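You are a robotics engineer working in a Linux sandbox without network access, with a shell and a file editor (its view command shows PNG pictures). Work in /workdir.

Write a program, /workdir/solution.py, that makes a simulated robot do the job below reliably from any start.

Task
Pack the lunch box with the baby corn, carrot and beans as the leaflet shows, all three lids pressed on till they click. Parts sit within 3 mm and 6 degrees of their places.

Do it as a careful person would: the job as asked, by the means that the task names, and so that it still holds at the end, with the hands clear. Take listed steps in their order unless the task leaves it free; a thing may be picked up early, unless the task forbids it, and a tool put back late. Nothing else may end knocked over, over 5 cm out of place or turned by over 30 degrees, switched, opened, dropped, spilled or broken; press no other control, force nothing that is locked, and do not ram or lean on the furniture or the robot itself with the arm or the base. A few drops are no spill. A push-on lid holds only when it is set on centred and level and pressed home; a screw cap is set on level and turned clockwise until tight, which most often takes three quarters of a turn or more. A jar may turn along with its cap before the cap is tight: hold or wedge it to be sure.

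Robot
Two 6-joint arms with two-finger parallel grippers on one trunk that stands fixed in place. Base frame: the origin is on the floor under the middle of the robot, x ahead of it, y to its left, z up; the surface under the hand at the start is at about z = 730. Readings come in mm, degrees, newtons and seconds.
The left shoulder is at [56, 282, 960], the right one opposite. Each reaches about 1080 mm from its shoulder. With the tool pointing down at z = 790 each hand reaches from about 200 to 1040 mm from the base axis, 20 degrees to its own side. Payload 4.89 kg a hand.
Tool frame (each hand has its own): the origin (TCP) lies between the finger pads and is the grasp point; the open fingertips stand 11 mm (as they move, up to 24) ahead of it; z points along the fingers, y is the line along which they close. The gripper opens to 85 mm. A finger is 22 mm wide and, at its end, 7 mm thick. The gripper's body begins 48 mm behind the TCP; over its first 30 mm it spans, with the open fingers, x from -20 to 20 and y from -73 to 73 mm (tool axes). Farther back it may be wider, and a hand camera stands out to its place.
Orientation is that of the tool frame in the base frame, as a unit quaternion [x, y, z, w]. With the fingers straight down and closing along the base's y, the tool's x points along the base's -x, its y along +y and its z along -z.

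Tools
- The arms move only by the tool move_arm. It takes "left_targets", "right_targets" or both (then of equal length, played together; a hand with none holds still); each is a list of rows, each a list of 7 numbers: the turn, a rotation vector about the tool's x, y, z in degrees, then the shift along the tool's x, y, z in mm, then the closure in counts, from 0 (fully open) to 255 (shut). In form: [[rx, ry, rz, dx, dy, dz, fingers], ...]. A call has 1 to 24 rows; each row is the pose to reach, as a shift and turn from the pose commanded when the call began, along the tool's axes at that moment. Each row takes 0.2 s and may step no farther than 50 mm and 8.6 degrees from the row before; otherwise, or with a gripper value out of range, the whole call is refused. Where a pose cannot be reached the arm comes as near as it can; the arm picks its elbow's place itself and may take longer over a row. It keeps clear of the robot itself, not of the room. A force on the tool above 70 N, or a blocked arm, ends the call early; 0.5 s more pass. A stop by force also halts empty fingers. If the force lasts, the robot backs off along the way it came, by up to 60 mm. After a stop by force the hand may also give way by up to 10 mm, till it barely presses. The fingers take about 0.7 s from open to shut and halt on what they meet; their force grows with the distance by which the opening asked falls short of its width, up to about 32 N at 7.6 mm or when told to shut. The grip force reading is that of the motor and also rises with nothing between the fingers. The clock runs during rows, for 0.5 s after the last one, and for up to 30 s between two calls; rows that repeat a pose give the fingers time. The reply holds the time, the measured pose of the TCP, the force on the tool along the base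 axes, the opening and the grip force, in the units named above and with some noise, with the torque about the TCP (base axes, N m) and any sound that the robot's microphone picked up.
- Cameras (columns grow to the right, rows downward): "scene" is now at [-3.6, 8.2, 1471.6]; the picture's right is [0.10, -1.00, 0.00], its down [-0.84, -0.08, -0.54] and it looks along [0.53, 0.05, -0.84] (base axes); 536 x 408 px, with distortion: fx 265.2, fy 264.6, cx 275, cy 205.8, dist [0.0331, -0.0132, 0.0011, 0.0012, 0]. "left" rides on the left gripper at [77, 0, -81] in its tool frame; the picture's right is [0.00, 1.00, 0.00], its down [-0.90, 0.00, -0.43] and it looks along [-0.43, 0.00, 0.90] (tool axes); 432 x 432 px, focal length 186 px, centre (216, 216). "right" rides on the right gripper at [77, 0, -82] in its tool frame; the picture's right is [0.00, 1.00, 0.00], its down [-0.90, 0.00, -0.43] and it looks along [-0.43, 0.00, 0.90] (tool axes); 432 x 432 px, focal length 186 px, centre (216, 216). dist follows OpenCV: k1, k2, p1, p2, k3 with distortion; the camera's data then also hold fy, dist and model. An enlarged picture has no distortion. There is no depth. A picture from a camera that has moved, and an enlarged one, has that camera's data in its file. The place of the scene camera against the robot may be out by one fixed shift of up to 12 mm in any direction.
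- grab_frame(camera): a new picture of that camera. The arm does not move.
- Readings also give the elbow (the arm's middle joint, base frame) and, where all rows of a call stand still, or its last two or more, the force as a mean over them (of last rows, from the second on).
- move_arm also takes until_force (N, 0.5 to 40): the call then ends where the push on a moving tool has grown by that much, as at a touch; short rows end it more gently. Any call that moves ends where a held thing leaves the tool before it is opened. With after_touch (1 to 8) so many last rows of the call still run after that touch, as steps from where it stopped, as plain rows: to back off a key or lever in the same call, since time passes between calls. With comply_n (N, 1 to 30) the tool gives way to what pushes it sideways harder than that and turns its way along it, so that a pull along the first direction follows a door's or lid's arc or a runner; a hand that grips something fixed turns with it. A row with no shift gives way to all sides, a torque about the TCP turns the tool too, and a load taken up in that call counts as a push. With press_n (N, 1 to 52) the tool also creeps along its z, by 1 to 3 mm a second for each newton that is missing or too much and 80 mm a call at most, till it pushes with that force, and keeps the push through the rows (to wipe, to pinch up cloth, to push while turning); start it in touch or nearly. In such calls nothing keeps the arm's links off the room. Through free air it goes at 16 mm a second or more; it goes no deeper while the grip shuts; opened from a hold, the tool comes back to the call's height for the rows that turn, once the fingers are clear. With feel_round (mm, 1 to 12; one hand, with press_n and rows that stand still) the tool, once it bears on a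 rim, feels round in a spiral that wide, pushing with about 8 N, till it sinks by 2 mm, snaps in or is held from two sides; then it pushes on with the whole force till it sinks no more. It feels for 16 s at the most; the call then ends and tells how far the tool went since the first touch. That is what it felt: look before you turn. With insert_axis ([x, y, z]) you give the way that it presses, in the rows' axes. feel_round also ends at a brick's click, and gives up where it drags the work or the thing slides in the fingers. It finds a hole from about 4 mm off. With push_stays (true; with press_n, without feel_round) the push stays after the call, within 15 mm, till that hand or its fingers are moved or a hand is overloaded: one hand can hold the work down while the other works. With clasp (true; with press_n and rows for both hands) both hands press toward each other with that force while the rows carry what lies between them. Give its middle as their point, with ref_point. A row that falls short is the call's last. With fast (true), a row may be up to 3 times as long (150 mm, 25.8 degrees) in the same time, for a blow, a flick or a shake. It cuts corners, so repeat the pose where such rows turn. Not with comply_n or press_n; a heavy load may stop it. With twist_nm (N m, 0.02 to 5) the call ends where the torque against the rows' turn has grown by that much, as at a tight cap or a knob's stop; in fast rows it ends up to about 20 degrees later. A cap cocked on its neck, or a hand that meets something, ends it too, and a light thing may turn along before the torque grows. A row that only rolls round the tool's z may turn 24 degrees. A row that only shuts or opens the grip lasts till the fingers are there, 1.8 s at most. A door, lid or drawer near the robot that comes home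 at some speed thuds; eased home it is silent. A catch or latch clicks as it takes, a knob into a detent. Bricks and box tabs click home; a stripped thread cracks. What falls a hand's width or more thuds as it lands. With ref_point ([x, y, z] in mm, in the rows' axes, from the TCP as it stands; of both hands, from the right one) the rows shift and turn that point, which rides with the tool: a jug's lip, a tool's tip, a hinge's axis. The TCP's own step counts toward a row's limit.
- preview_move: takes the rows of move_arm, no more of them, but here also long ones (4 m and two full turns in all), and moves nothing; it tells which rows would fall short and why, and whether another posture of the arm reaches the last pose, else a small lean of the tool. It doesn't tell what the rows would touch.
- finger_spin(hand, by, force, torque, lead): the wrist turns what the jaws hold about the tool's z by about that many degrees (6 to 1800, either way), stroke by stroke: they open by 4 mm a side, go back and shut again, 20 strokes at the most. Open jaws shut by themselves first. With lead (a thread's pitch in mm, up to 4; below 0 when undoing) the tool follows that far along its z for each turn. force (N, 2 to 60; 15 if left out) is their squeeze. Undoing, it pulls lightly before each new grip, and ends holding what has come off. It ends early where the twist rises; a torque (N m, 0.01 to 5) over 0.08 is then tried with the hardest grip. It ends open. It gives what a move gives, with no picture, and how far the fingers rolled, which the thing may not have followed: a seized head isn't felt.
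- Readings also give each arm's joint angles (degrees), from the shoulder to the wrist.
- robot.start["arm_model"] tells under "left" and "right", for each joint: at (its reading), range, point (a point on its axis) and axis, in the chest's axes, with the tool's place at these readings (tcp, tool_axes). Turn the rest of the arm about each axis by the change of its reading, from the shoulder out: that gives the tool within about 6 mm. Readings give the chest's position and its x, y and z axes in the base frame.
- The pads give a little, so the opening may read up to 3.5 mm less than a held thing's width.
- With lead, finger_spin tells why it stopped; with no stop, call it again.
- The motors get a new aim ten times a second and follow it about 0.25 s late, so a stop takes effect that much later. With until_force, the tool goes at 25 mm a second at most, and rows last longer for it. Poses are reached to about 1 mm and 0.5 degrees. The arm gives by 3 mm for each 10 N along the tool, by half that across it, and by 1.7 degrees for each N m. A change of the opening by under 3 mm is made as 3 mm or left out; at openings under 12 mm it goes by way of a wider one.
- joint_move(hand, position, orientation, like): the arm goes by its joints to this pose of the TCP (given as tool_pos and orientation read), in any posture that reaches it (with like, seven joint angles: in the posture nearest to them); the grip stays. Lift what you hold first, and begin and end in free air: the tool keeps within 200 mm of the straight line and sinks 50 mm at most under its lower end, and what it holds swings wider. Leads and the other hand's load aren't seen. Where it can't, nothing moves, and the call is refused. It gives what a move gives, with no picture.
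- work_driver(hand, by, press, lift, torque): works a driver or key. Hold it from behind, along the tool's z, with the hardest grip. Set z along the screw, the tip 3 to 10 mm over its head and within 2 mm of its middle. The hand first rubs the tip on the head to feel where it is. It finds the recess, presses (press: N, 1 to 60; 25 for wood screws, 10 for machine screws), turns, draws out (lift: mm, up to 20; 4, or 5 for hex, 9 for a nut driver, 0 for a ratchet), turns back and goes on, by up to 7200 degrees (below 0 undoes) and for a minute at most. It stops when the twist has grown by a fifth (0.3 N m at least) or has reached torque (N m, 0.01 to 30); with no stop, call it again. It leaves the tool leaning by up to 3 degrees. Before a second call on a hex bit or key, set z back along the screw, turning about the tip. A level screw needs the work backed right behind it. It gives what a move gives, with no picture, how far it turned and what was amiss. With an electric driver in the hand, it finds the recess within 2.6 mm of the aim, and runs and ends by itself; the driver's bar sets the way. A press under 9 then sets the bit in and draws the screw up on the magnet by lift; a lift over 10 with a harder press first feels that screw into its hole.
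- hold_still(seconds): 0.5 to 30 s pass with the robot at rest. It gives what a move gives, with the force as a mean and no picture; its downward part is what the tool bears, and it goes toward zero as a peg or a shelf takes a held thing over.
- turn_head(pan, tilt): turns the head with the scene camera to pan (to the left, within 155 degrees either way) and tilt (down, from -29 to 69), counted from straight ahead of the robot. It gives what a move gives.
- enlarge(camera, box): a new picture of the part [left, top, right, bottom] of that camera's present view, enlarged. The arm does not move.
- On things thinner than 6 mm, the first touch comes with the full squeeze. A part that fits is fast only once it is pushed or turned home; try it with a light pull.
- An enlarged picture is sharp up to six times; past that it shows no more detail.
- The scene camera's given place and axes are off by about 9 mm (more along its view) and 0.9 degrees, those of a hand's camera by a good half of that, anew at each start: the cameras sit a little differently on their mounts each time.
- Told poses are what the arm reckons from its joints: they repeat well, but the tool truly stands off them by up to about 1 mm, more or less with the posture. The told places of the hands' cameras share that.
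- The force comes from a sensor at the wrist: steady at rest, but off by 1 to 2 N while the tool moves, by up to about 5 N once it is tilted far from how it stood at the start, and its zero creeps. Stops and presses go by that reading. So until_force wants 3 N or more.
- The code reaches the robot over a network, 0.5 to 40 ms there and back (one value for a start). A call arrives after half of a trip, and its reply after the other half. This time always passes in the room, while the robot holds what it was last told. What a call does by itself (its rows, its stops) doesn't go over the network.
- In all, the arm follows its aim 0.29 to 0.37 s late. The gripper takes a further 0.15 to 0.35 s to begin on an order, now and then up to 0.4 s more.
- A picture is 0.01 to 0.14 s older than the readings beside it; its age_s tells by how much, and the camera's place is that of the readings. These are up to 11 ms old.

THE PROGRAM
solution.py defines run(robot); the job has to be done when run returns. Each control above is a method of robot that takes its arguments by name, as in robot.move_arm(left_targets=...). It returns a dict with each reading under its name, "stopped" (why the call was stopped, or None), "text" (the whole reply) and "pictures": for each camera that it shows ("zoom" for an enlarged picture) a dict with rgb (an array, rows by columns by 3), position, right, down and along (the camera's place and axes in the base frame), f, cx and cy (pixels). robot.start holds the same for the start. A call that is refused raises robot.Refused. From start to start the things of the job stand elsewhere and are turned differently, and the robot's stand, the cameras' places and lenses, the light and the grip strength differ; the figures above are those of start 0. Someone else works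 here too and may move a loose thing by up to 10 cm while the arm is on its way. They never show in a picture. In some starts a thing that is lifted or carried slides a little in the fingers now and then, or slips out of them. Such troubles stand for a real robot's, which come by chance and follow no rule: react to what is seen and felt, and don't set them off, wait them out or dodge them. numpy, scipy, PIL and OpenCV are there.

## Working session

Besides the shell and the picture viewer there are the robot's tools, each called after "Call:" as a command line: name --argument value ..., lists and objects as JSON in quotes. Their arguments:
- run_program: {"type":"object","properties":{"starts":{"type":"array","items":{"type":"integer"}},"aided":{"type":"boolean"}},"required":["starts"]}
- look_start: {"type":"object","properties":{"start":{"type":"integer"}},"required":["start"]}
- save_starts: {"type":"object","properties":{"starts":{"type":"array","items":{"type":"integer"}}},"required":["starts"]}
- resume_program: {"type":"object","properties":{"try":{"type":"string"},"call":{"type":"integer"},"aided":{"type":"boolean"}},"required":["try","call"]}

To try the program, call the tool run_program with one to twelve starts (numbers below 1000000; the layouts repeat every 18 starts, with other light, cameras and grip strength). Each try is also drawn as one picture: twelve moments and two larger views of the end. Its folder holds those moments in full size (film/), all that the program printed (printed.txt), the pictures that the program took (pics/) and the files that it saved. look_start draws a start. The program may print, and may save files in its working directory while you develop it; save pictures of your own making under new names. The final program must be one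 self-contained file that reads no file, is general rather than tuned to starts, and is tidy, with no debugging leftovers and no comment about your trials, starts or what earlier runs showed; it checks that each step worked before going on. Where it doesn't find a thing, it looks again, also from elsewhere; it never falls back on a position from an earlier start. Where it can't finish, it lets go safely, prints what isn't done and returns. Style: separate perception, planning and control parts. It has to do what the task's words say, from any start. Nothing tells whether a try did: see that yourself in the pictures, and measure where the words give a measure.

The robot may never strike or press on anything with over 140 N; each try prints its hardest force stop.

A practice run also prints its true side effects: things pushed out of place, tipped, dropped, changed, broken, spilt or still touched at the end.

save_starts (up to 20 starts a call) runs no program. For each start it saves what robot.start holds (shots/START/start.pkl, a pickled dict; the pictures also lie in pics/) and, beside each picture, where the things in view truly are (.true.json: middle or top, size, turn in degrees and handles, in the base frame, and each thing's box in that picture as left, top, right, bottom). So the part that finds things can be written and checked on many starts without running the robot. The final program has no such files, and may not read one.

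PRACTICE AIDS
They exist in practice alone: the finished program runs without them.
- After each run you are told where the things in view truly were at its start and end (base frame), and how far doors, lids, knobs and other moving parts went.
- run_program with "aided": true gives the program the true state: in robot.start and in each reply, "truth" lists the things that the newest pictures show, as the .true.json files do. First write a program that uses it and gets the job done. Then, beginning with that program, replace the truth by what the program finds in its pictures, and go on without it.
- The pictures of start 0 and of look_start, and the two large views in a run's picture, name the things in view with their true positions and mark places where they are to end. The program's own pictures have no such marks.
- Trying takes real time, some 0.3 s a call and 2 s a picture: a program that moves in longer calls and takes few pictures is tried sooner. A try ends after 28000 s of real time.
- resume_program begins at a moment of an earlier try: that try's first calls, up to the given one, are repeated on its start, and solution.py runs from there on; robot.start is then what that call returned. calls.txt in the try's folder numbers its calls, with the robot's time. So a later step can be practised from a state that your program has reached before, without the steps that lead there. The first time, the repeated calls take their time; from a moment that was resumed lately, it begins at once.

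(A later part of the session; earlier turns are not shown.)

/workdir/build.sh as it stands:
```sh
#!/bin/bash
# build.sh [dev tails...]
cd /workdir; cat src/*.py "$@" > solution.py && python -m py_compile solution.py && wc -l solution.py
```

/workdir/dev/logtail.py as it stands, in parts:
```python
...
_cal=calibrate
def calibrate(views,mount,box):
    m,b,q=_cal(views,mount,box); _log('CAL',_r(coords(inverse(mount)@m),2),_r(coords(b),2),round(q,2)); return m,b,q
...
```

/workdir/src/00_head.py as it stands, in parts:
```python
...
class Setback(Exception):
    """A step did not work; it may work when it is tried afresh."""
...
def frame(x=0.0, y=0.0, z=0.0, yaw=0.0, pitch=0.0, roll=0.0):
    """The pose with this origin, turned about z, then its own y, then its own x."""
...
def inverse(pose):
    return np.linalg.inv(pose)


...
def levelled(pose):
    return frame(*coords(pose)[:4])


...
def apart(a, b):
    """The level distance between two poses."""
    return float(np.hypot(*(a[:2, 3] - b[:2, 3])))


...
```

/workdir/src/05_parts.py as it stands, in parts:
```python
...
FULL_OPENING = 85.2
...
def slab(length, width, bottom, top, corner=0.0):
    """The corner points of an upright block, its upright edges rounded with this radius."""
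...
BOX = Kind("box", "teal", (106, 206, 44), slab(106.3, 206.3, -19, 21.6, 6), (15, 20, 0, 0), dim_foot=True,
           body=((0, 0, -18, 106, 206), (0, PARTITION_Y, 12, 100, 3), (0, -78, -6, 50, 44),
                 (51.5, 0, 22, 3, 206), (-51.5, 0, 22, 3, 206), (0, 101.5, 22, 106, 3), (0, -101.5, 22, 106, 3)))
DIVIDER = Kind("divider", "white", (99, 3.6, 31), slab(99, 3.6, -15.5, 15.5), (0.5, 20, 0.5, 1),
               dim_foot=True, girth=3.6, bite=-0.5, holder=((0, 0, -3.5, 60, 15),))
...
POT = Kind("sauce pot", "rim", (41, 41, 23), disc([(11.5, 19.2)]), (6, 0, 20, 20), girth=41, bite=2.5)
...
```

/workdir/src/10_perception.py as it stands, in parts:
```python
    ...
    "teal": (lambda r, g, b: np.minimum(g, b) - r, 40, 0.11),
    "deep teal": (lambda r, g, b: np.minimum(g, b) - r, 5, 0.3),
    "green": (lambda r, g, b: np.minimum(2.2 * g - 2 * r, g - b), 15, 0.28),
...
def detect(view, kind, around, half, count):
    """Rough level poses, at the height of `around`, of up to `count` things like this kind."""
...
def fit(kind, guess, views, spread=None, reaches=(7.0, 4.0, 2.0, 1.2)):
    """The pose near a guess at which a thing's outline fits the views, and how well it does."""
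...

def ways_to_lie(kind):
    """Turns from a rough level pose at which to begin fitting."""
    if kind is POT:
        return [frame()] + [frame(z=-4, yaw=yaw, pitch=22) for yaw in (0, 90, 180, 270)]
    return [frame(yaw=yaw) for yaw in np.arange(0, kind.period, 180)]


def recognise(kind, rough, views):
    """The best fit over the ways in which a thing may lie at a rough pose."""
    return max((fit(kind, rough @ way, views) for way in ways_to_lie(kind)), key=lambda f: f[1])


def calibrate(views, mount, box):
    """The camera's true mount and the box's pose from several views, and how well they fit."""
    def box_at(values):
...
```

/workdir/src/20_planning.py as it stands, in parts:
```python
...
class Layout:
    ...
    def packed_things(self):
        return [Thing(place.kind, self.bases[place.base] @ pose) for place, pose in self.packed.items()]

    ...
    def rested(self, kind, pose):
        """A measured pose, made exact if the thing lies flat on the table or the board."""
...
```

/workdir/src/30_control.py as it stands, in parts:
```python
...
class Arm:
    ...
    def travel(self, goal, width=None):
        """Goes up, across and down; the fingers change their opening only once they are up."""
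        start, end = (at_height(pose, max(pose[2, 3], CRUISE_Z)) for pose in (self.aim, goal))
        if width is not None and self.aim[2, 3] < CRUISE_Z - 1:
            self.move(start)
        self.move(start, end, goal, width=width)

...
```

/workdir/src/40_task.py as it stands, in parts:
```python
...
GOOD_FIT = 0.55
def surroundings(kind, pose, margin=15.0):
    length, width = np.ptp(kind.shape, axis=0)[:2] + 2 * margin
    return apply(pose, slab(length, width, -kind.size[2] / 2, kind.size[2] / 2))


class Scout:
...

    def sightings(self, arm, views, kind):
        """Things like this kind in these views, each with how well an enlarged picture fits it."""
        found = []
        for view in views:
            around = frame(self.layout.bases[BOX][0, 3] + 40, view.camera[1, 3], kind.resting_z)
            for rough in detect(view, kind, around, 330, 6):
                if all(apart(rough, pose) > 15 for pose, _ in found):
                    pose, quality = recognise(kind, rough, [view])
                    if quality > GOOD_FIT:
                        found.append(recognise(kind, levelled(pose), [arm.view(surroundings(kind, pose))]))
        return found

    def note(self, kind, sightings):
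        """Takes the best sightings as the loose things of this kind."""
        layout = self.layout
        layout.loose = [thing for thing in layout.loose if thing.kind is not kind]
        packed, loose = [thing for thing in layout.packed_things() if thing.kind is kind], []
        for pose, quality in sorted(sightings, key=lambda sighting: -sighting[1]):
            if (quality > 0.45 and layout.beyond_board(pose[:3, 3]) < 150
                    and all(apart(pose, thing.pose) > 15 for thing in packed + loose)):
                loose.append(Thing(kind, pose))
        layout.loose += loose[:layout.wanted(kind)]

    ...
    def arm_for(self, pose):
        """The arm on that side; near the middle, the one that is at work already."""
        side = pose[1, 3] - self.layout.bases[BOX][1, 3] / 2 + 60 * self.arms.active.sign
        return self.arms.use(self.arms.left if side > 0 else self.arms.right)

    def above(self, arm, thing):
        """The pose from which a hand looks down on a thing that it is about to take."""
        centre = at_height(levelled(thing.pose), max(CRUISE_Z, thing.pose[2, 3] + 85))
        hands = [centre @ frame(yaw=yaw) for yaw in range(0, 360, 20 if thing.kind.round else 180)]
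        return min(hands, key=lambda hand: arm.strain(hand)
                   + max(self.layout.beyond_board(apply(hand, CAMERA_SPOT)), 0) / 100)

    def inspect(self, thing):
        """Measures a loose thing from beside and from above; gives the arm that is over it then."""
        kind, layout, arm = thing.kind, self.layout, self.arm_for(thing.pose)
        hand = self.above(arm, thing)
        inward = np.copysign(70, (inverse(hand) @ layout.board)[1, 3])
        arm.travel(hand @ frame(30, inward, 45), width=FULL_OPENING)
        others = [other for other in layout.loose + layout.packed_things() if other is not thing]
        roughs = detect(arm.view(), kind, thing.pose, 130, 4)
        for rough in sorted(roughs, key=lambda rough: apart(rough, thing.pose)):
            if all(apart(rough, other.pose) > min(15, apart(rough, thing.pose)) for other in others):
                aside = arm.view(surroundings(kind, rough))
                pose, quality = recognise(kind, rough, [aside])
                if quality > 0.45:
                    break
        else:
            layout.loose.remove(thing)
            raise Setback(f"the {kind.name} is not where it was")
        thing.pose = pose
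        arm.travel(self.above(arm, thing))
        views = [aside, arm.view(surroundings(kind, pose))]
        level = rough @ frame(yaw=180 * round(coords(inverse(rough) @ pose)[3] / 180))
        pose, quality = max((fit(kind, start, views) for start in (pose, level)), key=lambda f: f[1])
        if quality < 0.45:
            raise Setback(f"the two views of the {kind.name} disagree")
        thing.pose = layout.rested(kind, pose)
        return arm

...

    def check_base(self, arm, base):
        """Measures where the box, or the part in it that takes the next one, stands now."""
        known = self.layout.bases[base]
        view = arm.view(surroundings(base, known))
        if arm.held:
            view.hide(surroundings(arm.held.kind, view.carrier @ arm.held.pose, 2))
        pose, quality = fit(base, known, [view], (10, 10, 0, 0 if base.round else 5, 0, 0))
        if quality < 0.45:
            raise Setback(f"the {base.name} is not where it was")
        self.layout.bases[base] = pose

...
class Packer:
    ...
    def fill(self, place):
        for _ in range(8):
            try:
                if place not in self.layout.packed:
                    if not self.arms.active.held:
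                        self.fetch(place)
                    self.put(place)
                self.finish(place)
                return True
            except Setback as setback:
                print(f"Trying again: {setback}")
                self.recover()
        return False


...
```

View /workdir/tmp/a.png

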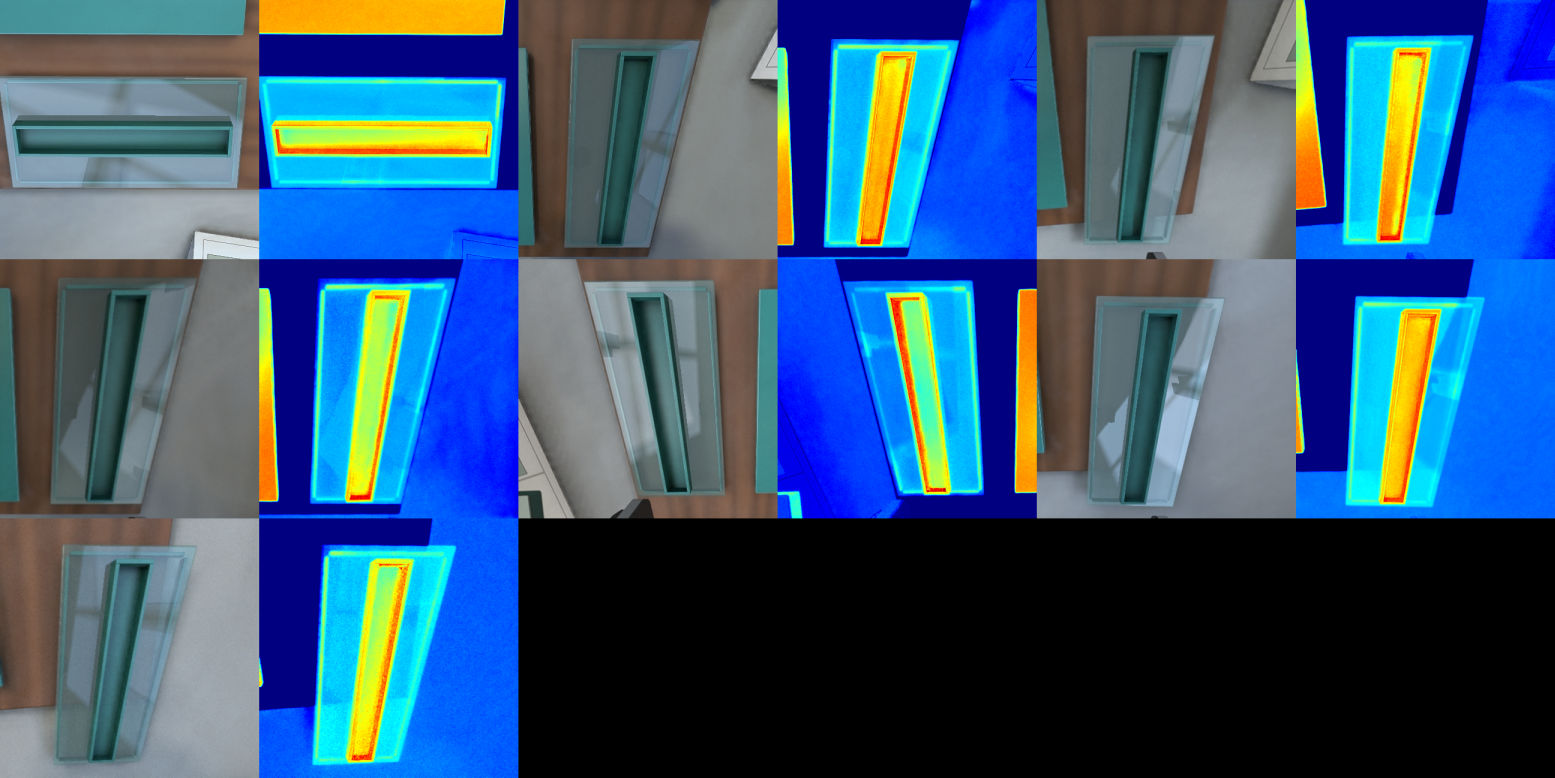

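```bash
cd /workdir && cat > dev/ed.py <<'E'
def sub(f,a,b,n=1):
    p='/workdir/'+f if '/' in f else __import__('glob').glob(f'/workdir/src/{f}*')[0]; s=open(p).read()
    assert s.count(a)>=1,('missing',a[:60]); assert n==0 or s.count(a)==n,('count',s.count(a),a[:60]); open(p,'w').write(s.replace(a,b))
def between(f,a,b,new):
    p='/workdir/'+f if '/' in f else __import__('glob').glob(f'/workdir/src/{f}*')[0]; s=open(p).read()
    i=s.index(a); j=s.index(b,i+1) if b else len(s); open(p,'w').write(s[:i]+new+s[j:])
E
cd dev && python - <<'E'
from ed import *
sub('10','''(lambda r, g, b: np.minimum(g, b) - r, 5, 0.3)''','''(lambda r, g, b: np.maximum(np.minimum(g, b) - r, 0.1 * g), 5, 0.3)''')
between('10','def ways_to_lie','def calibrate','''def ways_to_lie(kind):
    """Changes to a rough level pose from which to begin fitting."""
    if kind is POT:
        return [frame()] + [frame(z=-4, yaw=yaw, pitch=22) for yaw in (0, 90, 180, 270)]
    shifts = (0, 9, -9) if kind.size[0] > 150 else (0,)
    return [frame(shift, yaw=yaw) for shift in shifts for yaw in np.arange(0, kind.period, 180)]


def recognise(kind, rough, views, spread=None):
    """The best fit over the ways in which a thing may lie at a rough pose."""
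    return max((fit(kind, rough @ way, views, spread) for way in ways_to_lie(kind)), key=lambda f: f[1])


''')
sub('05','slab(99, 3.6, -15.5, 15.5)','slab(99, 4, -15.5, 15.5)')
between('40','    def sightings','    def note','''    def sightings(self, arm, views, kind):
        """Things like this kind in these views, each with how well an enlarged picture fits it."""
        found, spread = [], (20, 20, 0, *kind.spread[1:])
        for view in views:
            around = frame(self.layout.bases[BOX][0, 3] + 40, view.camera[1, 3], kind.resting_z)
            for rough in detect(view, kind, around, 330, 6):
                if all(apart(rough, pose) > 15 for pose, _ in found):
                    pose, quality = recognise(kind, rough, [view], spread)
                    if quality > GOOD_FIT:
                        closer = arm.view(surroundings(kind, pose))
                        found.append(recognise(kind, levelled(pose), [closer], spread))
        return found

''')
between('40','    def inspect','    def check_base','''    def sight(self, arm, thing):
        """Looks for a loose thing at and round its place; gives the view that shows it, if any."""
        kind, layout = thing.kind, self.layout
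        others = [other for other in layout.loose + layout.packed_things() if other is not thing]
        roughs = detect(arm.view(), kind, thing.pose, 130, 4)
        for rough in sorted(roughs, key=lambda rough: apart(rough, thing.pose)):
            if all(apart(rough, other.pose) > min(15, apart(rough, thing.pose)) for other in others):
                view = arm.view(surroundings(kind, rough))
                pose, quality = recognise(kind, rough, [view])
                if quality > GOOD_FIT:
                    thing.pose = pose
                    return view
        return None

    def inspect(self, thing):
        """Measures a loose thing from two places; gives the arm that is over it then."""
        kind, layout, arm = thing.kind, self.layout, self.arm_for(thing.pose)
        earlier = None
        for x, y, z in [(30, 70, 45), (0, 0, 0), (40, -50, 45), (80, 20, 10), (0, 50, 20)]:
            hand = self.above(arm, thing)
            inward = np.copysign(1, (inverse(hand) @ layout.board)[1, 3])
            arm.travel(hand @ frame(x, y * inward, z), width=FULL_OPENING)
            if earlier:
                views = [earlier, arm.view(surroundings(kind, thing.pose))]
                pose, quality = max(fit(kind, thing.pose, views), recognise(kind, levelled(thing.pose), views),
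                                    key=lambda f: f[1])
                if quality > GOOD_FIT:
                    thing.pose = layout.rested(kind, pose)
                    return arm
            earlier = self.sight(arm, thing) or earlier
        layout.loose.remove(thing)
        raise Setback(f"the {kind.name} is not where it was")

    def check_hold(self, arm):
        """Measures how the held thing sits in the fingers, in which it may have slid."""
        held = arm.held
        view = arm.view(surroundings(held.kind, arm.pose @ held.pose))
        guess = view.carrier @ held.pose
        pose, quality = fit(held.kind, guess, [view], (10, 0.5, 0, 0.5 * (not held.kind.round), 0, 0))
        held.pose = inverse(view.carrier) @ pose

''')
sub('40','for _ in range(8):','for _ in range(4):')
E
cd .. && ./build.sh dev/logtail.py
```

```text
1240 solution.py
```

Call:
run_program --starts '[2,8,4,11]' --aided true

```text
start 2: the program ran to its end; ended at 590 s after 429 calls; force stops 0; side effects: lb pot lid is still touched; picture: runs/017_start2/film.png
truly, at the start (base frame, mm): divider middle [597.0, -45.0, 757.0], turned 0.0 degrees; divider middle [597.0, -195.0, 757.0], turned 0.0 degrees; baby corn cob middle [642.0, 231.0, 749.0], turned 56.0 degrees; carrot baton middle [632.0, 125.0, 748.0], turned -70.0 degrees; trimmed bean middle [440.0, 259.0, 747.0], turned 2.0 degrees; baby corn cob middle [551.0, 137.0, 749.0], turned -149.0 degrees; carrot baton middle [534.0, 285.0, 747.0], turned -111.0 degrees; trimmed bean middle [377.0, 207.0, 747.0], turned 12.0 degrees; baby corn cob middle [697.0, 7.0, 737.0], turned 79.0 degrees; carrot baton middle [343.0, -81.0, 748.0], turned -68.0 degrees; trimmed bean middle [434.0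, 148.0, 747.0], turned -35.0 degrees; sauce pot middle [339.0, -217.0, 753.0], turned 109.0 degrees; short chopstick middle [365.0, -395.0, 754.0], turned -90.0 degrees; short chopstick middle [405.0, -395.0, 754.0], turned -90.0 degrees; sauce pot lid middle [453.0, -370.0, 748.0], turned -90.0 degrees; lunch box lid middle [613.0, -395.0, 752.0], turned -90.0 degrees
truly, at the end (base frame, mm): divider middle [475.0, -104.0, 761.0], turned 92.0 degrees; divider middle [476.0, -155.0, 761.0], turned -88.0 degrees; baby corn cob middle [475.0, -73.0, 753.0], turned 1.0 degrees; carrot baton middle [475.0, -114.0, 752.0], turned 2.0 degrees; trimmed bean middle [477.0, -177.0, 751.0], turned 2.0 degrees; baby corn cob middle [473.0, -57.0, 753.0], turned 1.0 degrees; carrot baton middle [477.0, -143.0, 752.0], turned -179.0 degrees; trimmed bean middle [478.0, -189.0, 751.0], turned 2.0 degrees; baby corn cob middle [475.0, -92.0, 753.0], turned 0.0 degrees; carrot baton middle [475.0, -128.0, 752.0], turned -179.0 degrees; trimmed bean middle [476.0, -164.0, 751.0], turned 2.0 degrees; sauce pot middle [478.0, -222.0, 757.0], turned 100.0 degrees; short chopstick middle [365.0, -395.0, 754.0], turned -90.0 degrees; short chopstick middle [405.0, -395.0, 754.0], turned -90.0 degrees; sauce pot lid middle [480.0, -439.0, 1009.0], turned -56.0 degrees; lunch box lid middle [613.0, -395.0, 752.0], turned -90.0 degrees
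364 Trying again: the sauce pot lid does not go in
390 Trying again: the sauce pot lid does not go in
405 Trying again: the sauce pot lid does not go in
426 Trying again: the sauce pot lid does not go in
428 Not done sauce pot lid

start 8: the program ran to its end; ended at 690 s after 524 calls; force stops 0; side effects: lb cover is still touched; picture: runs/017_start8/film.png
truly, at the start (base frame, mm): divider middle [697.0, 55.0, 757.0], turned 0.0 degrees; divider middle [697.0, -95.0, 757.0], turned 0.0 degrees; baby corn cob middle [724.0, 414.0, 737.0], turned 160.0 degrees; carrot baton middle [446.0, 363.0, 748.0], turned 16.0 degrees; trimmed bean middle [624.0, 337.0, 747.0], turned -79.0 degrees; baby corn cob middle [677.0, 235.0, 749.0], turned 152.0 degrees; carrot baton middle [780.0, 283.0, 746.0], turned 169.0 degrees; trimmed bean middle [536.0, 206.0, 747.0], turned 13.0 degrees; baby corn cob middle [477.0, 280.0, 749.0], turned 16.0 degrees; carrot baton middle [668.0, 25.0, 748.0], turned -85.0 degrees; trimmed bean middle [449.0, 77.0, 747.0], turned -37.0 degrees; sauce pot middle [436.0, -46.0, 753.0], turned -180.0 degrees; short chopstick middle [465.0, -295.0, 754.0], turned -90.0 degrees; short chopstick middle [505.0, -295.0, 754.0], turned -90.0 degrees; sauce pot lid middle [553.0, -270.0, 748.0], turned -90.0 degrees; lunch box lid middle [713.0, -295.0, 752.0], turned -90.0 degrees
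truly, at the end (base frame, mm): divider middle [574.0, 21.0, 761.0], turned 90.0 degrees; divider middle [574.0, -29.0, 761.0], turned -90.0 degrees; baby corn cob middle [576.0, 49.0, 753.0], turned -2.0 degrees; carrot baton middle [574.0, -4.0, 752.0], turned 0.0 degrees; trimmed bean middle [574.0, -51.0, 751.0], turned -180.0 degrees; baby corn cob middle [574.0, 69.0, 753.0], turned -1.0 degrees; carrot baton middle [574.0, -17.0, 752.0], turned 180.0 degrees; trimmed bean middle [575.0, -64.0, 751.0], turned 0.0 degrees; baby corn cob middle [574.0, 30.0, 753.0], turned -1.0 degrees; carrot baton middle [574.0, 10.0, 752.0], turned 0.0 degrees; trimmed bean middle [574.0, -39.0, 751.0], turned 0.0 degrees; sauce pot middle [575.0, -97.0, 757.0], turned -169.0 degrees; short chopstick middle [577.0, -22.0, 795.0], turned -92.0 degrees; short chopstick middle [569.0, -21.0, 795.0], turned -92.0 degrees; sauce pot lid middle [575.0, -97.0, 770.0], turned -110.0 degrees; lunch box lid middle [574.0, -19.0, 792.0], turned -90.0 degrees
391 Trying again: the fingers missed the chopstick
425 Trying again: the fingers missed the chopstick
473 Trying again: the chopstick cover does not go in
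489 Trying again: the chopstick cover does not go in
504 Trying again: the chopstick cover does not go in
521 Trying again: the chopstick cover does not go in
523 Not done chopstick cover

start 4: the program ran to its end; ended at 569 s after 434 calls; force stops 0; side effects: lb pot lid is still touched; picture: runs/017_start4/film.png
truly, at the start (base frame, mm): divider middle [547.0, 55.0, 757.0], turned 0.0 degrees; divider middle [547.0, -95.0, 757.0], turned 0.0 degrees; baby corn cob middle [537.0, 362.0, 749.0], turned 106.0 degrees; carrot baton middle [604.0, 278.0, 748.0], turned -98.0 degrees; trimmed bean middle [430.0, 394.0, 744.0], turned 96.0 degrees; baby corn cob middle [352.0, 213.0, 749.0], turned 59.0 degrees; carrot baton middle [553.0, 199.0, 748.0], turned -118.0 degrees; trimmed bean middle [630.0, 381.0, 735.0], turned -88.0 degrees; baby corn cob middle [289.0, -46.0, 749.0], turned 82.0 degrees; carrot baton middle [636.0, 135.0, 744.0], turned -116.0 degrees; trimmed bean middle [331.0, 349.0, 747.0], turned -29.0 degrees; sauce pot middle [329.0, -138.0, 753.0], turned -84.0 degrees; short chopstick middle [315.0, -295.0, 754.0], turned -90.0 degrees; short chopstick middle [355.0, -295.0, 754.0], turned -90.0 degrees; sauce pot lid middle [403.0, -270.0, 748.0], turned -90.0 degrees; lunch box lid middle [588.0, -378.0, 752.0], turned -113.0 degrees
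truly, at the end (base frame, mm): divider middle [424.0, 3.0, 761.0], turned 93.0 degrees; divider middle [426.0, -48.0, 761.0], turned -87.0 degrees; baby corn cob middle [423.0, 31.0, 753.0], turned 0.0 degrees; carrot baton middle [427.0, -20.0, 752.0], turned -177.0 degrees; trimmed bean middle [429.0, -83.0, 751.0], turned 3.0 degrees; baby corn cob middle [422.0, 51.0, 753.0], turned -4.0 degrees; carrot baton middle [425.0, -7.0, 752.0], turned -177.0 degrees; trimmed bean middle [429.0, -69.0, 751.0], turned -177.0 degrees; baby corn cob middle [423.0, 17.0, 753.0], turned 4.0 degrees; carrot baton middle [427.0, -36.0, 752.0], turned -177.0 degrees; trimmed bean middle [428.0, -58.0, 751.0], turned 3.0 degrees; sauce pot middle [430.0, -116.0, 757.0], turned -111.0 degrees; short chopstick middle [315.0, -295.0, 754.0], turned -90.0 degrees; short chopstick middle [355.0, -295.0, 754.0], turned -90.0 degrees; sauce pot lid middle [482.0, -440.0, 1006.0], turned -54.0 degrees; lunch box lid middle [588.0, -378.0, 752.0], turned -113.0 degrees
213 Trying again: the carrot has to be taken afresh
307 Trying again: the bean has to be taken afresh
379 Trying again: the sauce pot lid does not go in
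399 Trying again: the sauce pot lid does not go in
415 Trying again: the sauce pot lid does not go in
431 Trying again: the sauce pot lid does not go in
433 Not done sauce pot lid

start 11: the program ran to its end; ended at 292 s after 249 calls; force stops 0; side effects: none; picture: runs/017_start11/film.png
truly, at the start (base frame, mm): divider middle [697.0, 105.0, 757.0], turned 0.0 degrees; divider middle [697.0, -45.0, 757.0], turned 0.0 degrees; baby corn cob middle [527.0, 405.0, 749.0], turned 175.0 degrees; carrot baton middle [474.0, 195.0, 748.0], turned 136.0 degrees; trimmed bean middle [714.0, 327.0, 747.0], turned -176.0 degrees; baby corn cob middle [764.0, 278.0, 749.0], turned 26.0 degrees; carrot baton middle [655.0, 252.0, 748.0], turned -120.0 degrees; trimmed bean middle [413.0, 298.0, 735.0], turned 107.0 degrees; baby corn cob middle [717.0, 446.0, 737.0], turned -165.0 degrees; carrot baton middle [559.0, 442.0, 736.0], turned 4.0 degrees; trimmed bean middle [438.0, 10.0, 747.0], turned 28.0 degrees; sauce pot middle [790.0, 36.0, 748.0], turned 99.0 degrees; short chopstick middle [465.0, -245.0, 754.0], turned -90.0 degrees; short chopstick middle [505.0, -245.0, 754.0], turned -90.0 degrees; sauce pot lid middle [548.0, -267.0, 748.0], turned 79.0 degrees; lunch box lid middle [713.0, -245.0, 752.0], turned -90.0 degrees
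truly, at the end (base frame, mm): divider middle [573.0, 70.0, 761.0], turned 90.0 degrees; divider middle [573.0, 20.0, 761.0], turned 90.0 degrees; baby corn cob middle [571.0, 79.0, 753.0], turned -2.0 degrees; carrot baton middle [474.0, 195.0, 748.0], turned 136.0 degrees; trimmed bean middle [714.0, 327.0, 747.0], turned -176.0 degrees; baby corn cob middle [573.0, 101.0, 753.0], turned -3.0 degrees; carrot baton middle [655.0, 252.0, 748.0], turned -120.0 degrees; trimmed bean middle [413.0, 298.0, 735.0], turned 107.0 degrees; baby corn cob middle [717.0, 446.0, 737.0], turned -165.0 degrees; carrot baton middle [559.0, 442.0, 736.0], turned 4.0 degrees; trimmed bean middle [438.0, 10.0, 747.0], turned 28.0 degrees; sauce pot middle [790.0, 36.0, 748.0], turned 99.0 degrees; short chopstick middle [465.0, -245.0, 754.0], turned -90.0 degrees; short chopstick middle [505.0, -245.0, 754.0], turned -90.0 degrees; sauce pot lid middle [548.0, -267.0, 748.0], turned 79.0 degrees; lunch box lid middle [713.0, -245.0, 752.0], turned -90.0 degrees
130 Trying again: the fingers cannot get at the baby corn
141 Trying again: the baby corn is not where it was
180 Trying again: the baby corn has to be taken afresh
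229 Trying again: the fingers cannot get at the baby corn
235 Trying again: the fingers cannot get at the baby corn
241 Trying again: the fingers cannot get at the baby corn
247 Trying again: the fingers cannot get at the baby corn
248 Not done baby corn
```

```bash
cd /workdir && for s in 2 8 4 11; do echo == $s; grep -E "PLACED" runs/017_start$s/log.txt | sed 's/.*PLACED//; s/, 0.0, / /; s/, -*0.0, -*0.0]/]/' | tr '\n' ';'; echo; grep SETTLE runs/017_start$s/log.txt | awk '{printf "%s ",$4}'; echo; grep check_hold runs/017_start$s/log.txt | sed 's/.*check_hold//; s/\[[^]]*\] d//' | cut -c1-100 | awk '{printf "%s;\n",$0}' | tail -n +1 | head -$([ $s = 11 ] && echo 0 || echo 20); done
```

```text
== 2
 divider [0.1, -0.1 0.1]; divider [0.2 0.0, 0.1]; baby corn [-0.9, -1.7 -0.4]; baby corn [0.6, -2.2 -1.6]; baby corn [0.4, -0.0 -0.1]; carrot [0.4, 0.3 0.6]; carrot [0.9, -0.2 -0.7]; carrot [-0.1, 1.0 -0.2]; bean [-0.3, 0.5 0.6]; bean [0.8, 0.2 0.4]; bean [0.1, 0.3 0.0]; sauce pot [0.3, -0.1 -1.5];
3 9 3 2 12 1 7 
 divider  [-0.3, 0.0, 0.0, -0.1, -0.0, -0.0] q 0.86 ERR [1.2, 0.2, 0.4] 90.0 0;
 divider  [0.2, 0.0, 0.0, -0.0, -0.0, 0.0] q 0.84 ERR [-0.5, -0.3, -0.4] -90.0 0;
 baby corn  [0.4, 0.0, 0.0, 0.2, 0.0, 0.0] q 0.93 ERR [0.6, 0.1, 0.7] 0.0 2;
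 baby corn  [-0.1, 0.1, 0.0, 0.2, -0.0, 0.0] q 0.99 ERR [0.5, -0.3, 0.3] 0.0 45;
 baby corn  [-0.2, 0.0, 0.0, 0.1, -0.0, 0.0] q 0.69 ERR [1.1, 0.4, 0.5] 0.0 1;
 carrot  [-0.1, 0.0, 0.0, 0.1, 0.0, -0.0] q 0.91 ERR [1.6, -0.1, 0.0] 0.0 0;
 carrot  [-0.3, 0.1, -0.0, 0.1, -0.0, 0.0] q 0.98 ERR [0.5, 0.2, 0.7] 180.0 2;
 carrot  [0.2, 0.0, 0.0, -0.0, 0.0, 0.0] q 0.57 ERR [-0.1, 0.2, -0.5] -180.0 0;
 bean  [-0.2, 0.1, 0.0, -0.0, 0.0, 0.0] q 0.9 ERR [1.0, 0.4, -0.1] 0.0 1;
 bean  [-1.3, -0.1, 0.0, -0.1, -0.0, 0.0] q 0.97 ERR [0.7, 0.1, 0.8] 0.0 1;
 bean  [0.0, 0.0, 0.0, -0.1, -0.0, -0.0] q 0.72 ERR [1.4, -0.3, 0.7] 0.0 1;
 sauce pot  [-0.6, -0.0, 0.0, 0.0, 0.0, -0.0] q 1.0 ERR [-0.3, 0.4, 0.3] 99.0 0;
 sauce pot lid  [-0.2, 0.0, 0.0, 0.0, -0.0, 0.0] q 1.0 ERR [0.2, 0.5, 0.1] -147.0 1;
 sauce pot lid  [0.1, -0.0, -0.0, 0.0, -0.0, -0.0] q 0.99 ERR [-0.0, 0.5, -0.1] -147.0 1;
 sauce pot lid  [0.1, 0.0, -0.0, -0.0, 0.0, -0.0] q 0.84 ERR [0.4, 0.0, -0.2] -147.0 1;
 sauce pot lid  [0.1, 0.0, 0.0, -0.0, -0.0, 0.0] q 0.6 ERR [0.7, -0.1, -0.2] -147.0 2;
== 8
 divider [-0.0, -0.1 -0.0]; divider [-0.3, 0.1 0.0]; baby corn [-1.0, -0.7 -1.0]; baby corn [-0.3, -5.0 -0.5]; baby corn [0.9, -3.1 -2.0]; carrot [0.2, 0.1 -0.1]; carrot [-0.2, 0.7 -0.2]; carrot [0.1, 0.5 0.3]; bean [0.1, 0.1 0.1]; bean [0.5, -0.5 -0.1]; bean [0.3, 0.6 0.3]; sauce pot [0.8, 0.5 0.3]; sauce pot lid [-0.1 0.0, -0.1]; box lid [-0.2, -0.1 0.1]; chopstick [-0.2, -0.2 0.2]; chopstick [-0.2, -1.0 -0.1];
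0 2 1 2 4 3 2 1 3 
 divider  [-0.2, -0.1, 0.0, -0.1, 0.0, 0.0] q 0.89 ERR [0.6, 0.6, 0.1] 90.0 0;
 divider  [0.4, 0.0, 0.0, -0.0, -0.0, 0.0] q 0.86 ERR [-0.3, 0.1, 0.1] -90.0 0;
 baby corn  [0.3, 0.0, 0.0, 0.1, 0.0, -0.0] q 0.86 ERR [0.6, -0.2, 0.4] 0.0 1;
 baby corn  [-0.2, 0.1, 0.0, 0.2, 0.0, -0.0] q 0.9 ERR [0.0, -0.0, -0.1] 1.0 1;
 baby corn  [0.1, 0.1, 0.0, -0.2, 0.0, 0.0] q 0.7 ERR [0.1, 0.6, 0.4] 0.0 90;
 carrot  [-0.1, 0.0, 0.0, -0.0, -0.0, 0.0] q 0.84 ERR [0.5, 0.5, 0.1] 0.0 0;
 carrot  [0.1, -0.2, -0.0, -0.0, -0.0, -0.0] q 0.89 ERR [0.2, 1.1, 0.2] 180.0 3;
 carrot  [-0.1, 0.0, -0.0, 0.1, -0.0, -0.0] q 0.73 ERR [0.0, 0.6, -0.2] 0.0 0;
 bean  [-0.2, 0.1, 0.0, -0.0, -0.0, -0.0] q 0.69 ERR [0.9, 0.1, -0.4] 0.0 0;
 bean  [0.0, 0.0, 0.0, -0.0, -0.0, -0.0] q 0.95 ERR [0.6, 0.7, -0.1] 0.0 0;
 bean  [0.3, 0.1, 0.0, -0.1, 0.0, 0.0] q 0.97 ERR [0.7, 0.4, -0.1] -180.0 1;
 sauce pot  [-0.2, 0.0, 0.0, -0.0, 0.0, -0.0] q 0.99 ERR [0.1, 1.1, -0.3] -170.0 0;
 sauce pot lid  [-0.3, 0.1, 0.0, 0.0, -0.0, -0.0] q 1.0 ERR [0.1, -0.5, -0.2] -110.0 0;
 box lid  [-0.3, -0.1, 0.0, 0.0, 0.0, -0.0] q 0.92 ERR [-0.3, -1.1, -2.5] -90.0 2;
 chopstick  [0.2, -0.1, 0.0, -0.1, 0.0, 0.0] q 1.0 ERR [0.3, 0.1, 1.3] -90.0 91;
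 chopstick  [0.1, -0.2, 0.0, -0.2, -0.0, -0.0] q 1.0 ERR [-0.0, 0.2, 0.8] -92.0 90;
 chopstick cover  [0.6, 0.1, 0.0, -0.2, 0.0, -0.0] q 1.0;
 chopstick cover  [-0.1, 0.1, 0.0, 0.0, 0.0, -0.0] q 1.0;
 chopstick cover  [-0.0, -0.0, 0.0, 0.1, 0.0, -0.0] q 1.0;
 chopstick cover  [0.0, 0.0, 0.0, 0.1, -0.0, -0.0] q 1.0;
== 4
 divider [-0.2, 0.3 -0.0]; divider [-0.5, -0.1 -0.1]; baby corn [-0.6, -0.5 -6.2]; baby corn [-1.3, 0.5 0.3]; baby corn [-1.1, -2.3 -2.9]; carrot [-0.1, 1.4 -0.1]; carrot [0.4, 0.8 0.3]; carrot [1.0, 1.3 0.4]; bean [0.1, 0.4 0.6]; bean [0.2 0.0, 0.2]; bean [0.8, 1.2 0.4]; sauce pot [-0.2, -0.2 -0.1];
2 6 3 5 6 2 2 
 divider  [-0.1, -0.1, 0.0, -0.1, -0.0, -0.0] q 0.92 ERR [-0.1, 0.3, -0.2] 90.0 0;
 divider  [0.3, 0.1, 0.0, -0.1, 0.0, -0.0] q 0.82 ERR [-0.5, -0.7, -0.4] -90.0 0;
 baby corn  [-0.4, -0.0, 0.0, 0.2, -0.0, -0.0] q 0.82 ERR [-0.7, -0.3, 0.8] 0.0 1;
 baby corn  [-2.3, -0.1, 0.0, -0.1, -0.0, 0.0] q 0.75 ERR [-0.1, -0.5, 0.8] 0.0 1;
 baby corn  [-0.2, -0.4, 0.0, 0.7, 0.0, -0.0] q 0.75 ERR [-0.3, -0.3, 0.9] 0.0 2;
 carrot  [-0.4, -0.0, -0.0, 0.0, 0.0, 0.0] q 0.79 ERR [-1.0, -0.4, 0.3] 180.0 1;
 carrot  [-0.0, 0.2, 0.0, -0.1, 0.0, -0.0] q 0.79 ERR [-0.9, 0.6, -0.2] 180.0 0;
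 carrot  [-0.5, -0.1, 0.0, 0.0, 0.0, 0.0] q 0.73 ERR [-0.6, -0.5, 1.5] -180.0 0;
 bean  [-0.3, -0.0, -0.0, -0.1, -0.0, -0.0] q 0.75 ERR [-0.2, -0.5, -0.4] 0.0 0;
 bean  [-0.2, 0.1, 0.0, -0.1, 0.0, 0.0] q 0.87 ERR [0.0, -0.1, -0.3] 0.0 2;
 bean  [-0.3, 0.3, 0.0, -0.3, -0.0, 0.0] q 0.67 ERR [-0.7, 0.3, 0.2] 180.0 1;
 sauce pot  [0.1, 0.1, 0.0, 0.0, 0.0, -0.0] q 1.0 ERR [-0.9, 0.2, 0.4] -114.0 1;
 sauce pot lid  [0.1, 0.1, 0.0, 0.0, 0.0, -0.0] q 1.0 ERR [-1.3, -0.4, -0.7] -144.0 0;
 sauce pot lid  [0.0, 0.0, 0.0, -0.0, 0.0, -0.0] q 1.0 ERR [-0.6, -0.8, -0.5] -144.0 0;
 sauce pot lid  [0.0, 0.0, 0.0, -0.0, -0.0, 0.0] q 1.0 ERR [-0.6, -0.8, -0.2] -144.0 1;
 sauce pot lid  [0.0, 0.0, 0.0, 0.0, 0.0, 0.0] q 1.0 ERR [-1.1, -0.4, -0.4] -144.0 1;
== 11
 divider [0.2, 0.1 0.1]; divider [-0.2, -0.3 0.1]; baby corn [-0.9, -9.7 -3.4]; baby corn [-2.5, -5.1 -1.7];
10 4 
```

```bash
cd /workdir && cat > sec.sh <<'E'
#!/bin/bash
# sec.sh run from to : log lines for calls from..to, compact
awk -v a=$2 -v b=$3 '{n=substr($1,2)+0; if(n>=a&&n<=b)print}' /workdir/runs/$1/log.txt | sed -E 's/ [0-9]+s\]/]/; s/stopped in row ([0-9]+) \([a-z]+ hand\): the force on the tool changed.*/TOUCH\1/; s/-0\.0\b/0/g; s/\.0\b//g; s/, /,/g; s/  +/ /g; s/(fetch|put|finish)\///; s/\/move//' | cut -c1-${4:-170}
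E
chmod +x sec.sh; ./sec.sh 017_start2 346 366; echo; ./sec.sh 017_start8 322 392 | grep -v -E "inspect|settle"
```

```text
[346] fit #199 inspect sauce pot lid [453.1,-370.1,747.5,25,-0.2,0.9] d [-0.1,-0.1,-0.4,0,0.7,-0.7] q 1 ERR [0.1,-0.1,-0.5] -90 0
[346] recognise #200 inspect sauce pot lid [453.1,-370.1,747.5,25,-0.2,0.9] d [-0.1,-0.1,-0.4,0,-0.2,0.9] q 1 ERR [0.1,-0.1,-0.5] -90 0
[347] GRASP sauce pot lid [453.1,-370.1,748,25,0,0] hold [0,0,-21,0,0,0] 53 -6.5
[348] r travel 8 [452.8,-369.5,797.1,-35,0.3,0.1] F [0.4,0.4,0.7] T [-0.03,0.06,0.04] w 53.3 0.1 
[349] r probe 7 [453.2,-369.6,768.8,-35,0.3,0.1] F [0.1,0,0.4] T [0.01,0.05,0.04] w 53.3 0.1 
[350] r grip 1 [453.2,-369.6,768.9,-35,0.3,0.1] F [0,0.6,0.6] T [-0.05,0.02,0.05] w 40.3 32.4 
[351] r travel 13 [471.2,-255.4,845,-91.6,0.1,-0.2] F [-0.3,-0.4,0.1] T [0.05,-0.04,0.02] w 40.3 32.4 
[352] fit #201 check_hold sauce pot lid [471.2,-255.5,824.1,-91.6,-0.2,-0.1] d [-0.2,0,0,0,0,0] q 1 ERR [0.2,0.5,0.1] -147 1
[353] fit #202 check_base sauce pot [472.3,-201.5,757.5,-91.6,0,0] d [0.1,0.1,0,0,0,0] q 0.99 ERR [0.3,0.5,0.5] 99 0
[354] r move 4 [472.3,-200.4,845,-91.6,0.4,-0.2] F [0.3,-0.3,0] T [0.06,0.02,0.03] w 40.3 32.3 
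[355] r seat 4 [472,-200.5,800.8,-91.5,0.4,-0.2] F [0.2,0,0.6] T [0.02,0.02,0.03] w 40.3 32.4 
[356] r seat/settle 3 [472.5,-201.2,800.6,-91.9,0.4,-0.2] F [0.2,-0.1,0] T [0.02,0.04,0.04] w 40.3 32.4 
[357] r seat/settle 3 [472.4,-201.3,800.9,-91.5,0.6,-0.1] F [0.2,-0.2,0.3] T [0.03,0.02,0.03] w 40.3 32.3 
[357] SETTLE 2 [-0.99,-0.34,-0.1,0.13,0.11,-0.25] [-0.2,0.08,0,0.13,0.28,-0.09]
[358] r seat/probe 8 [472.4,-201.4,797,-91.5,0.6,-0.1] F [0.3,0.2,0.5] T [-0.02,0.02,0.04] w 40.3 31.4 TOUCH5
[359] r seat/rub 23 [472.5,-201.2,796.9,-91.5,0.6,-0.1] F [-0.8,-0.2,3.4] T [0.05,-0.02,0.05] w 40.3 31.6 
[360] r seat/probe 5 [472.5,-201.2,796.9,-91.5,0.6,-0.1] F [0.1,0.3,1.2] T [-0.01,-0.04,0.04] w 40.3 32.2 TOUCH3
[361] r seat/rub 23 [472.2,-201.4,796.8,-91.3,0.6,-0.1] F [-0.7,0.6,2.9] T [0.08,0.01,0.03] w 40.3 32.4 
[362] r seat/probe 4 [472.2,-201.5,796.8,-91.5,0.5,-0.2] F [0.5,0.1,0.7] T [0.01,0.04,0.01] w 40.3 32.2 TOUCH3
[363] r seat/rub 23 [471.9,-201.4,796.7,-91.3,0.6,-0.1] F [-1.3,0.2,3.5] T [0.03,0.01,0.05] w 40.3 32 
[364] r seat/probe 4 [472.4,-201.3,796.7,-91.5,0.5,-0.2] F [0.1,0.4,0.6] T [-0.06,-0.01,0.01] w 40.3 32.7 TOUCH3
[364] PRINT Trying again: the sauce pot lid does not go in
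[365] r recover 3 [472.4,-201.3,796.6,-91.5,0.5,-0.2] F [0,0.3,0.2] T [-0.04,0.02,0.01] w 40.3 32 
[366] r recover 4 [472.4,-201.3,844.9,-91.5,0.5,-0.2] F [0.1,0.3,-0.5] T [-0.02,0.01,0.02] w 40.3 31.9 

[324] GRASP sauce pot lid [552.7,-270.1,748,90,0,0] hold [0,0,-21,0,0,0] 53 -6.5
[325] r travel 15 [552.2,-270.3,796.7,-70,0.2,-0.1] F [0.5,0.4,-0.2] T [-0.05,0.07,-0.01] w 53.3 0 
[326] r probe 7 [552.1,-269.9,768.6,-70,0.2,-0.1] F [0.7,0.2,0] T [-0.01,0.1,0.01] w 53.3 0 
[327] r grip 1 [552.1,-269.9,768.7,-70,0.2,-0.1] F [0.6,0.1,0.4] T [0.01,0.09,0.01] w 40.7 33.8 
[328] r travel 8 [573.9,-153.3,844.5,-89.5,0,0.2] F [1.1,0.3,-0.4] T [-0.03,0.15,-0.01] w 40.7 34.1 
[329] fit #205 check_hold sauce pot lid [574.1,-153.5,823.8,-89.5,-0.3,0.2] d [-0.3,0.1,0,0,0,0] q 1 ERR [0.1,-0.5,-0.2] -110 0
[330] fit #206 check_base sauce pot [573.5,-99.1,757.5,-89.7,0,0] d [0.4,-0.8,0,0,0,0] q 1 ERR [-0.5,-0.1,0.5] -169 0
[331] r move 4 [572.9,-98.8,844.8,-89.5,0.4,0.1] F [0.5,0,0] T [0.03,0.06,-0.02] w 40.7 33.9 
[332] r seat 4 [573.1,-99,800.4,-89.5,0.4,0.1] F [0.5,0.5,0] T [-0.05,0.07,-0.01] w 40.7 33.5 
[334] SETTLE 2 [-0.03,-0.33,-0.3,0.17,0.22,0.08] [-0.03,0.17,-0.1,0.09,0.22,-0.08]
[335] r seat/probe 8 [573.7,-98.9,792.1,-89.6,0.4,-0.1] F [0.7,0.2,1.1] T [-0.03,0.1,0] w 40.7 33.6 TOUCH8
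[336] r grip 1 [573.7,-98.9,792.1,-89.6,0.4,-0.1] F [0.2,0.4,0.4] T [-0.06,0.02,0.01] w 44.3 0 
[337] r check_place/travel 4 [573.7,-98.5,844.9,-89.7,0.3,0] F [0.9,0.2,-0.6] T [-0.01,0.12,-0.03] w 44.3 0.1 
[338] r check_place/travel 4 [573.4,-148.9,844.8,-89.6,-0.2,0] F [0.7,0.6,-0.5] T [-0.07,0.1,-0.02] w 85.3 0.1 
[339] fit #207 check_place sauce pot lid [573.5,-99,770,-89.8,0,0] d [-0.1,0,0,-0.1,0,0] q 1 ERR [-0.5,0,-1] -110 0
[340] r travel 6 [572.9,-98.8,814,-89.6,-0.2,0] F [0.3,-0.1,0.1] T [0.04,0.04,0.01] w 19.4 0.1 
[341] r probe 8 [572.8,-98.8,801.3,-89.6,-0.2,0] F [0.1,0.2,0.7] T [-0.01,-0.01,0] w 19.4 0.1 TOUCH8
[342] r press 1 [572.9,-98.8,801.2,-89.6,-0.2,0] F [-0.2,-0.4,4.7] T [0.03,0.06,0] w 19.4 0.1 
[343] r press 1 [573.2,-98.7,801,-89.6,-0.1,0.1] F [-1.8,-0.8,11.3] T [-0.05,0.09,0] w 20.2 0.4 
[344] r press 1 [573.6,-98.5,800.7,-89.6,-0.1,0.1] F [-2.5,-1.4,16] T [-0.04,0.17,-0.01] w 20.5 1.3 
[345] r press 1 [573.7,-98.4,800.5,-89.6,0,0.2] F [-1.6,-0.1,22.5] T [-0.01,0.18,-0.01] w 20.5 1.9 
[346] r press 1 [573.6,-98.4,799.2,-89.6,-0.1,0.2] F [-2.2,-2,23.6] T [-0.09,0.27,-0.02] w 20.5 2.3 heard: snap
[347] r press 5 [572.8,-99.4,806.2,-89.6,-0.2,0] F [0.4,0,-0.4] T [0.02,0.04,-0.02] w 19.4 0.1 
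[347] PLACED sauce pot lid [-0.1,0,0,-0.1,0,0]
[347] ===== box lid [0,0,27.5,90]
[354] GRASP box lid [712.8,-295.2,750.1,89.9,-1.9,-0.1] hold [0,0,-24.1,0,0,0] 41 -6.5
[355] r travel 5 [712.1,-296.5,801.4,89.8,-2,0.2] F [0.5,0.2,0.1] T [-0.02,0.09,0] w 41 0 
[356] r probe 7 [712.1,-296,773.5,89.8,-2,0.2] F [0.9,-0.3,-0.1] T [0.06,0.12,0] w 41 0.2 
[357] r grip 1 [712,-296.1,774.8,89.8,-2,0.1] F [-1.1,-0.3,4.1] T [0.03,0.07,0.01] w 28.8 33.6 
[358] r travel 14 [462.8,-19.8,846.2,90.2,-0.1,0.2] F [0.6,-0.7,-0.8] T [0.12,0.05,-0.01] w 28.8 34 
[359] fit #211 check_hold box lid [462.7,-20.1,821.5,90.1,0,0.4] d [-0.3,-0.1,0,0,0,0] q 0.92 ERR [-0.3,-1.1,-2.5] -90 2
[360] fit #212 check_base box [572.8,-20,764,0,0,0] d [-1.1,0,0,0,0,0] q 0.63
[361] r move 5 [571.7,-19.5,846.3,90.1,-0.1,0.1] F [0.2,0.1,-1.1] T [0,-0.01,-0.03] w 28.8 33.7 
[362] r seat 3 [571.9,-19.7,826.2,90.1,-0.1,0.1] F [0.7,-0.1,-0.1] T [0.02,0.1,-0.01] w 28.8 34 
[366] SETTLE 4 [0,0.78,0,0.12,0.01,0.08] [-0.1,-0.12,0.4,0.12,0.01,0.08]
[367] r seat/probe 8 [572.8,-19.8,817,90.1,-0.6,0.1] F [0.9,-0.3,-0.2] T [0.05,0.11,-0.01] w 28.8 33.9 TOUCH8
[368] r grip 1 [572.8,-19.7,817,90.2,0,0.2] F [0.9,0.2,0.1] T [-0.03,0.13,-0.02] w 33.1 0.1 
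[369] r check_place/travel 3 [573,-19.6,845.1,90.2,-0.2,0] F [0.8,0.1,-1.2] T [-0.02,0.08,-0.02] w 33.1 0 
[370] r check_place/travel 5 [572.5,29.9,935.8,90.2,-0.2,0] F [0.5,0.3,-0.8] T [-0.02,0.05,-0.03] w 85.3 0.1 
[371] fit #213 check_place box lid [572.9,-20.2,791.5,90.1,0,0] d [-0.2,-0.1,0,0.1,0,0] q 0.96 ERR [-0.1,-0.2,-1.5] -90 0
[372] r travel 6 [572.1,-20.3,840.2,90.2,-0.1,0.1] F [0.6,0,0.3] T [0.02,0.08,0] w 19.4 0 
[373] r probe 8 [572.3,-20.3,827.1,90.2,-0.1,0.1] F [0.5,0.5,0.8] T [-0.04,0.05,0.02] w 19.4 0.1 TOUCH8
[374] r press 1 [572.5,-20.2,826.9,90.2,-0.2,0] F [-0.4,-0.4,6.2] T [0,0.02,0.01] w 19.4 0.1 
[375] r press 1 [572.8,-20,826.7,90.2,-0.2,0] F [-1.4,-1,10.7] T [-0.04,0.07,0.01] w 19.4 0.5 
[376] r press 1 [572.6,-19.8,826.5,90.2,-0.1,-0.1] F [-0.4,-1.3,15.2] T [-0.06,0.1,0.01] w 19.4 0.6 
[377] r press 1 [572.6,-20.1,825.3,90.2,-0.2,0] F [-3.3,-2.9,19.5] T [-0.06,0.18,-0.01] w 20.5 2.2 heard: snap
[378] r press 5 [572.3,-20.4,832.1,90.2,-0.1,0.1] F [0.8,0.2,-0.6] T [-0.03,0.11,-0.01] w 19.4 0 
[378] PLACED box lid [-0.2,-0.1,0,0.1,0,0]
[378] ===== chopstick [0,4.7,3.5,180]
[385] preview right hand would fall short: row 5,6 (row 5: joint 6 at its end (1 is at the shoulder); short by 1 mm and 93 degrees; another posture of the arm 
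[386] preview right hand would fall short: row 5,6 (row 5: joint 6 at its end (1 is at the shoulder); short by 1 mm and 94 degrees; another posture of the arm 
[387] GRASP chopstick [505.1,-295,755,-90.1,0.4,0] hold [0,0,-22.2,0,0,0] 18.5 -6.5
[388] r travel 5 [504.7,-295.6,804.8,-90,0.4,-0.2] F [-0.1,0.1,0.2] T [0.03,-0.04,0.01] w 18 0.1 
[389] r probe 7 [505.1,-295.6,776.8,-90.2,0.4,-0.2] F [0.4,0.4,0.6] T [-0.04,0.05,-0.02] w 18 0 
[390] r grip 1 [505,-295.3,779.7,-90,0.4,-0.2] F [-0.1,-0.6,7.6] T [0.06,0.07,0] w 0 27.1 
[391] r grip 1 [505,-295.3,780,-90,0.6,-0.4] F [0.8,-0.4,0.5] T [0.1,0.13,0] w 18 0 
[391] PRINT Trying again: the fingers missed the chopstick
[392] r recover 4 [504.1,-295.4,845,-90,0.5,-0.2] F [0.7,0.2,-0.8] T [-0.02,0.11,-0.02] w 18 0.1 
```

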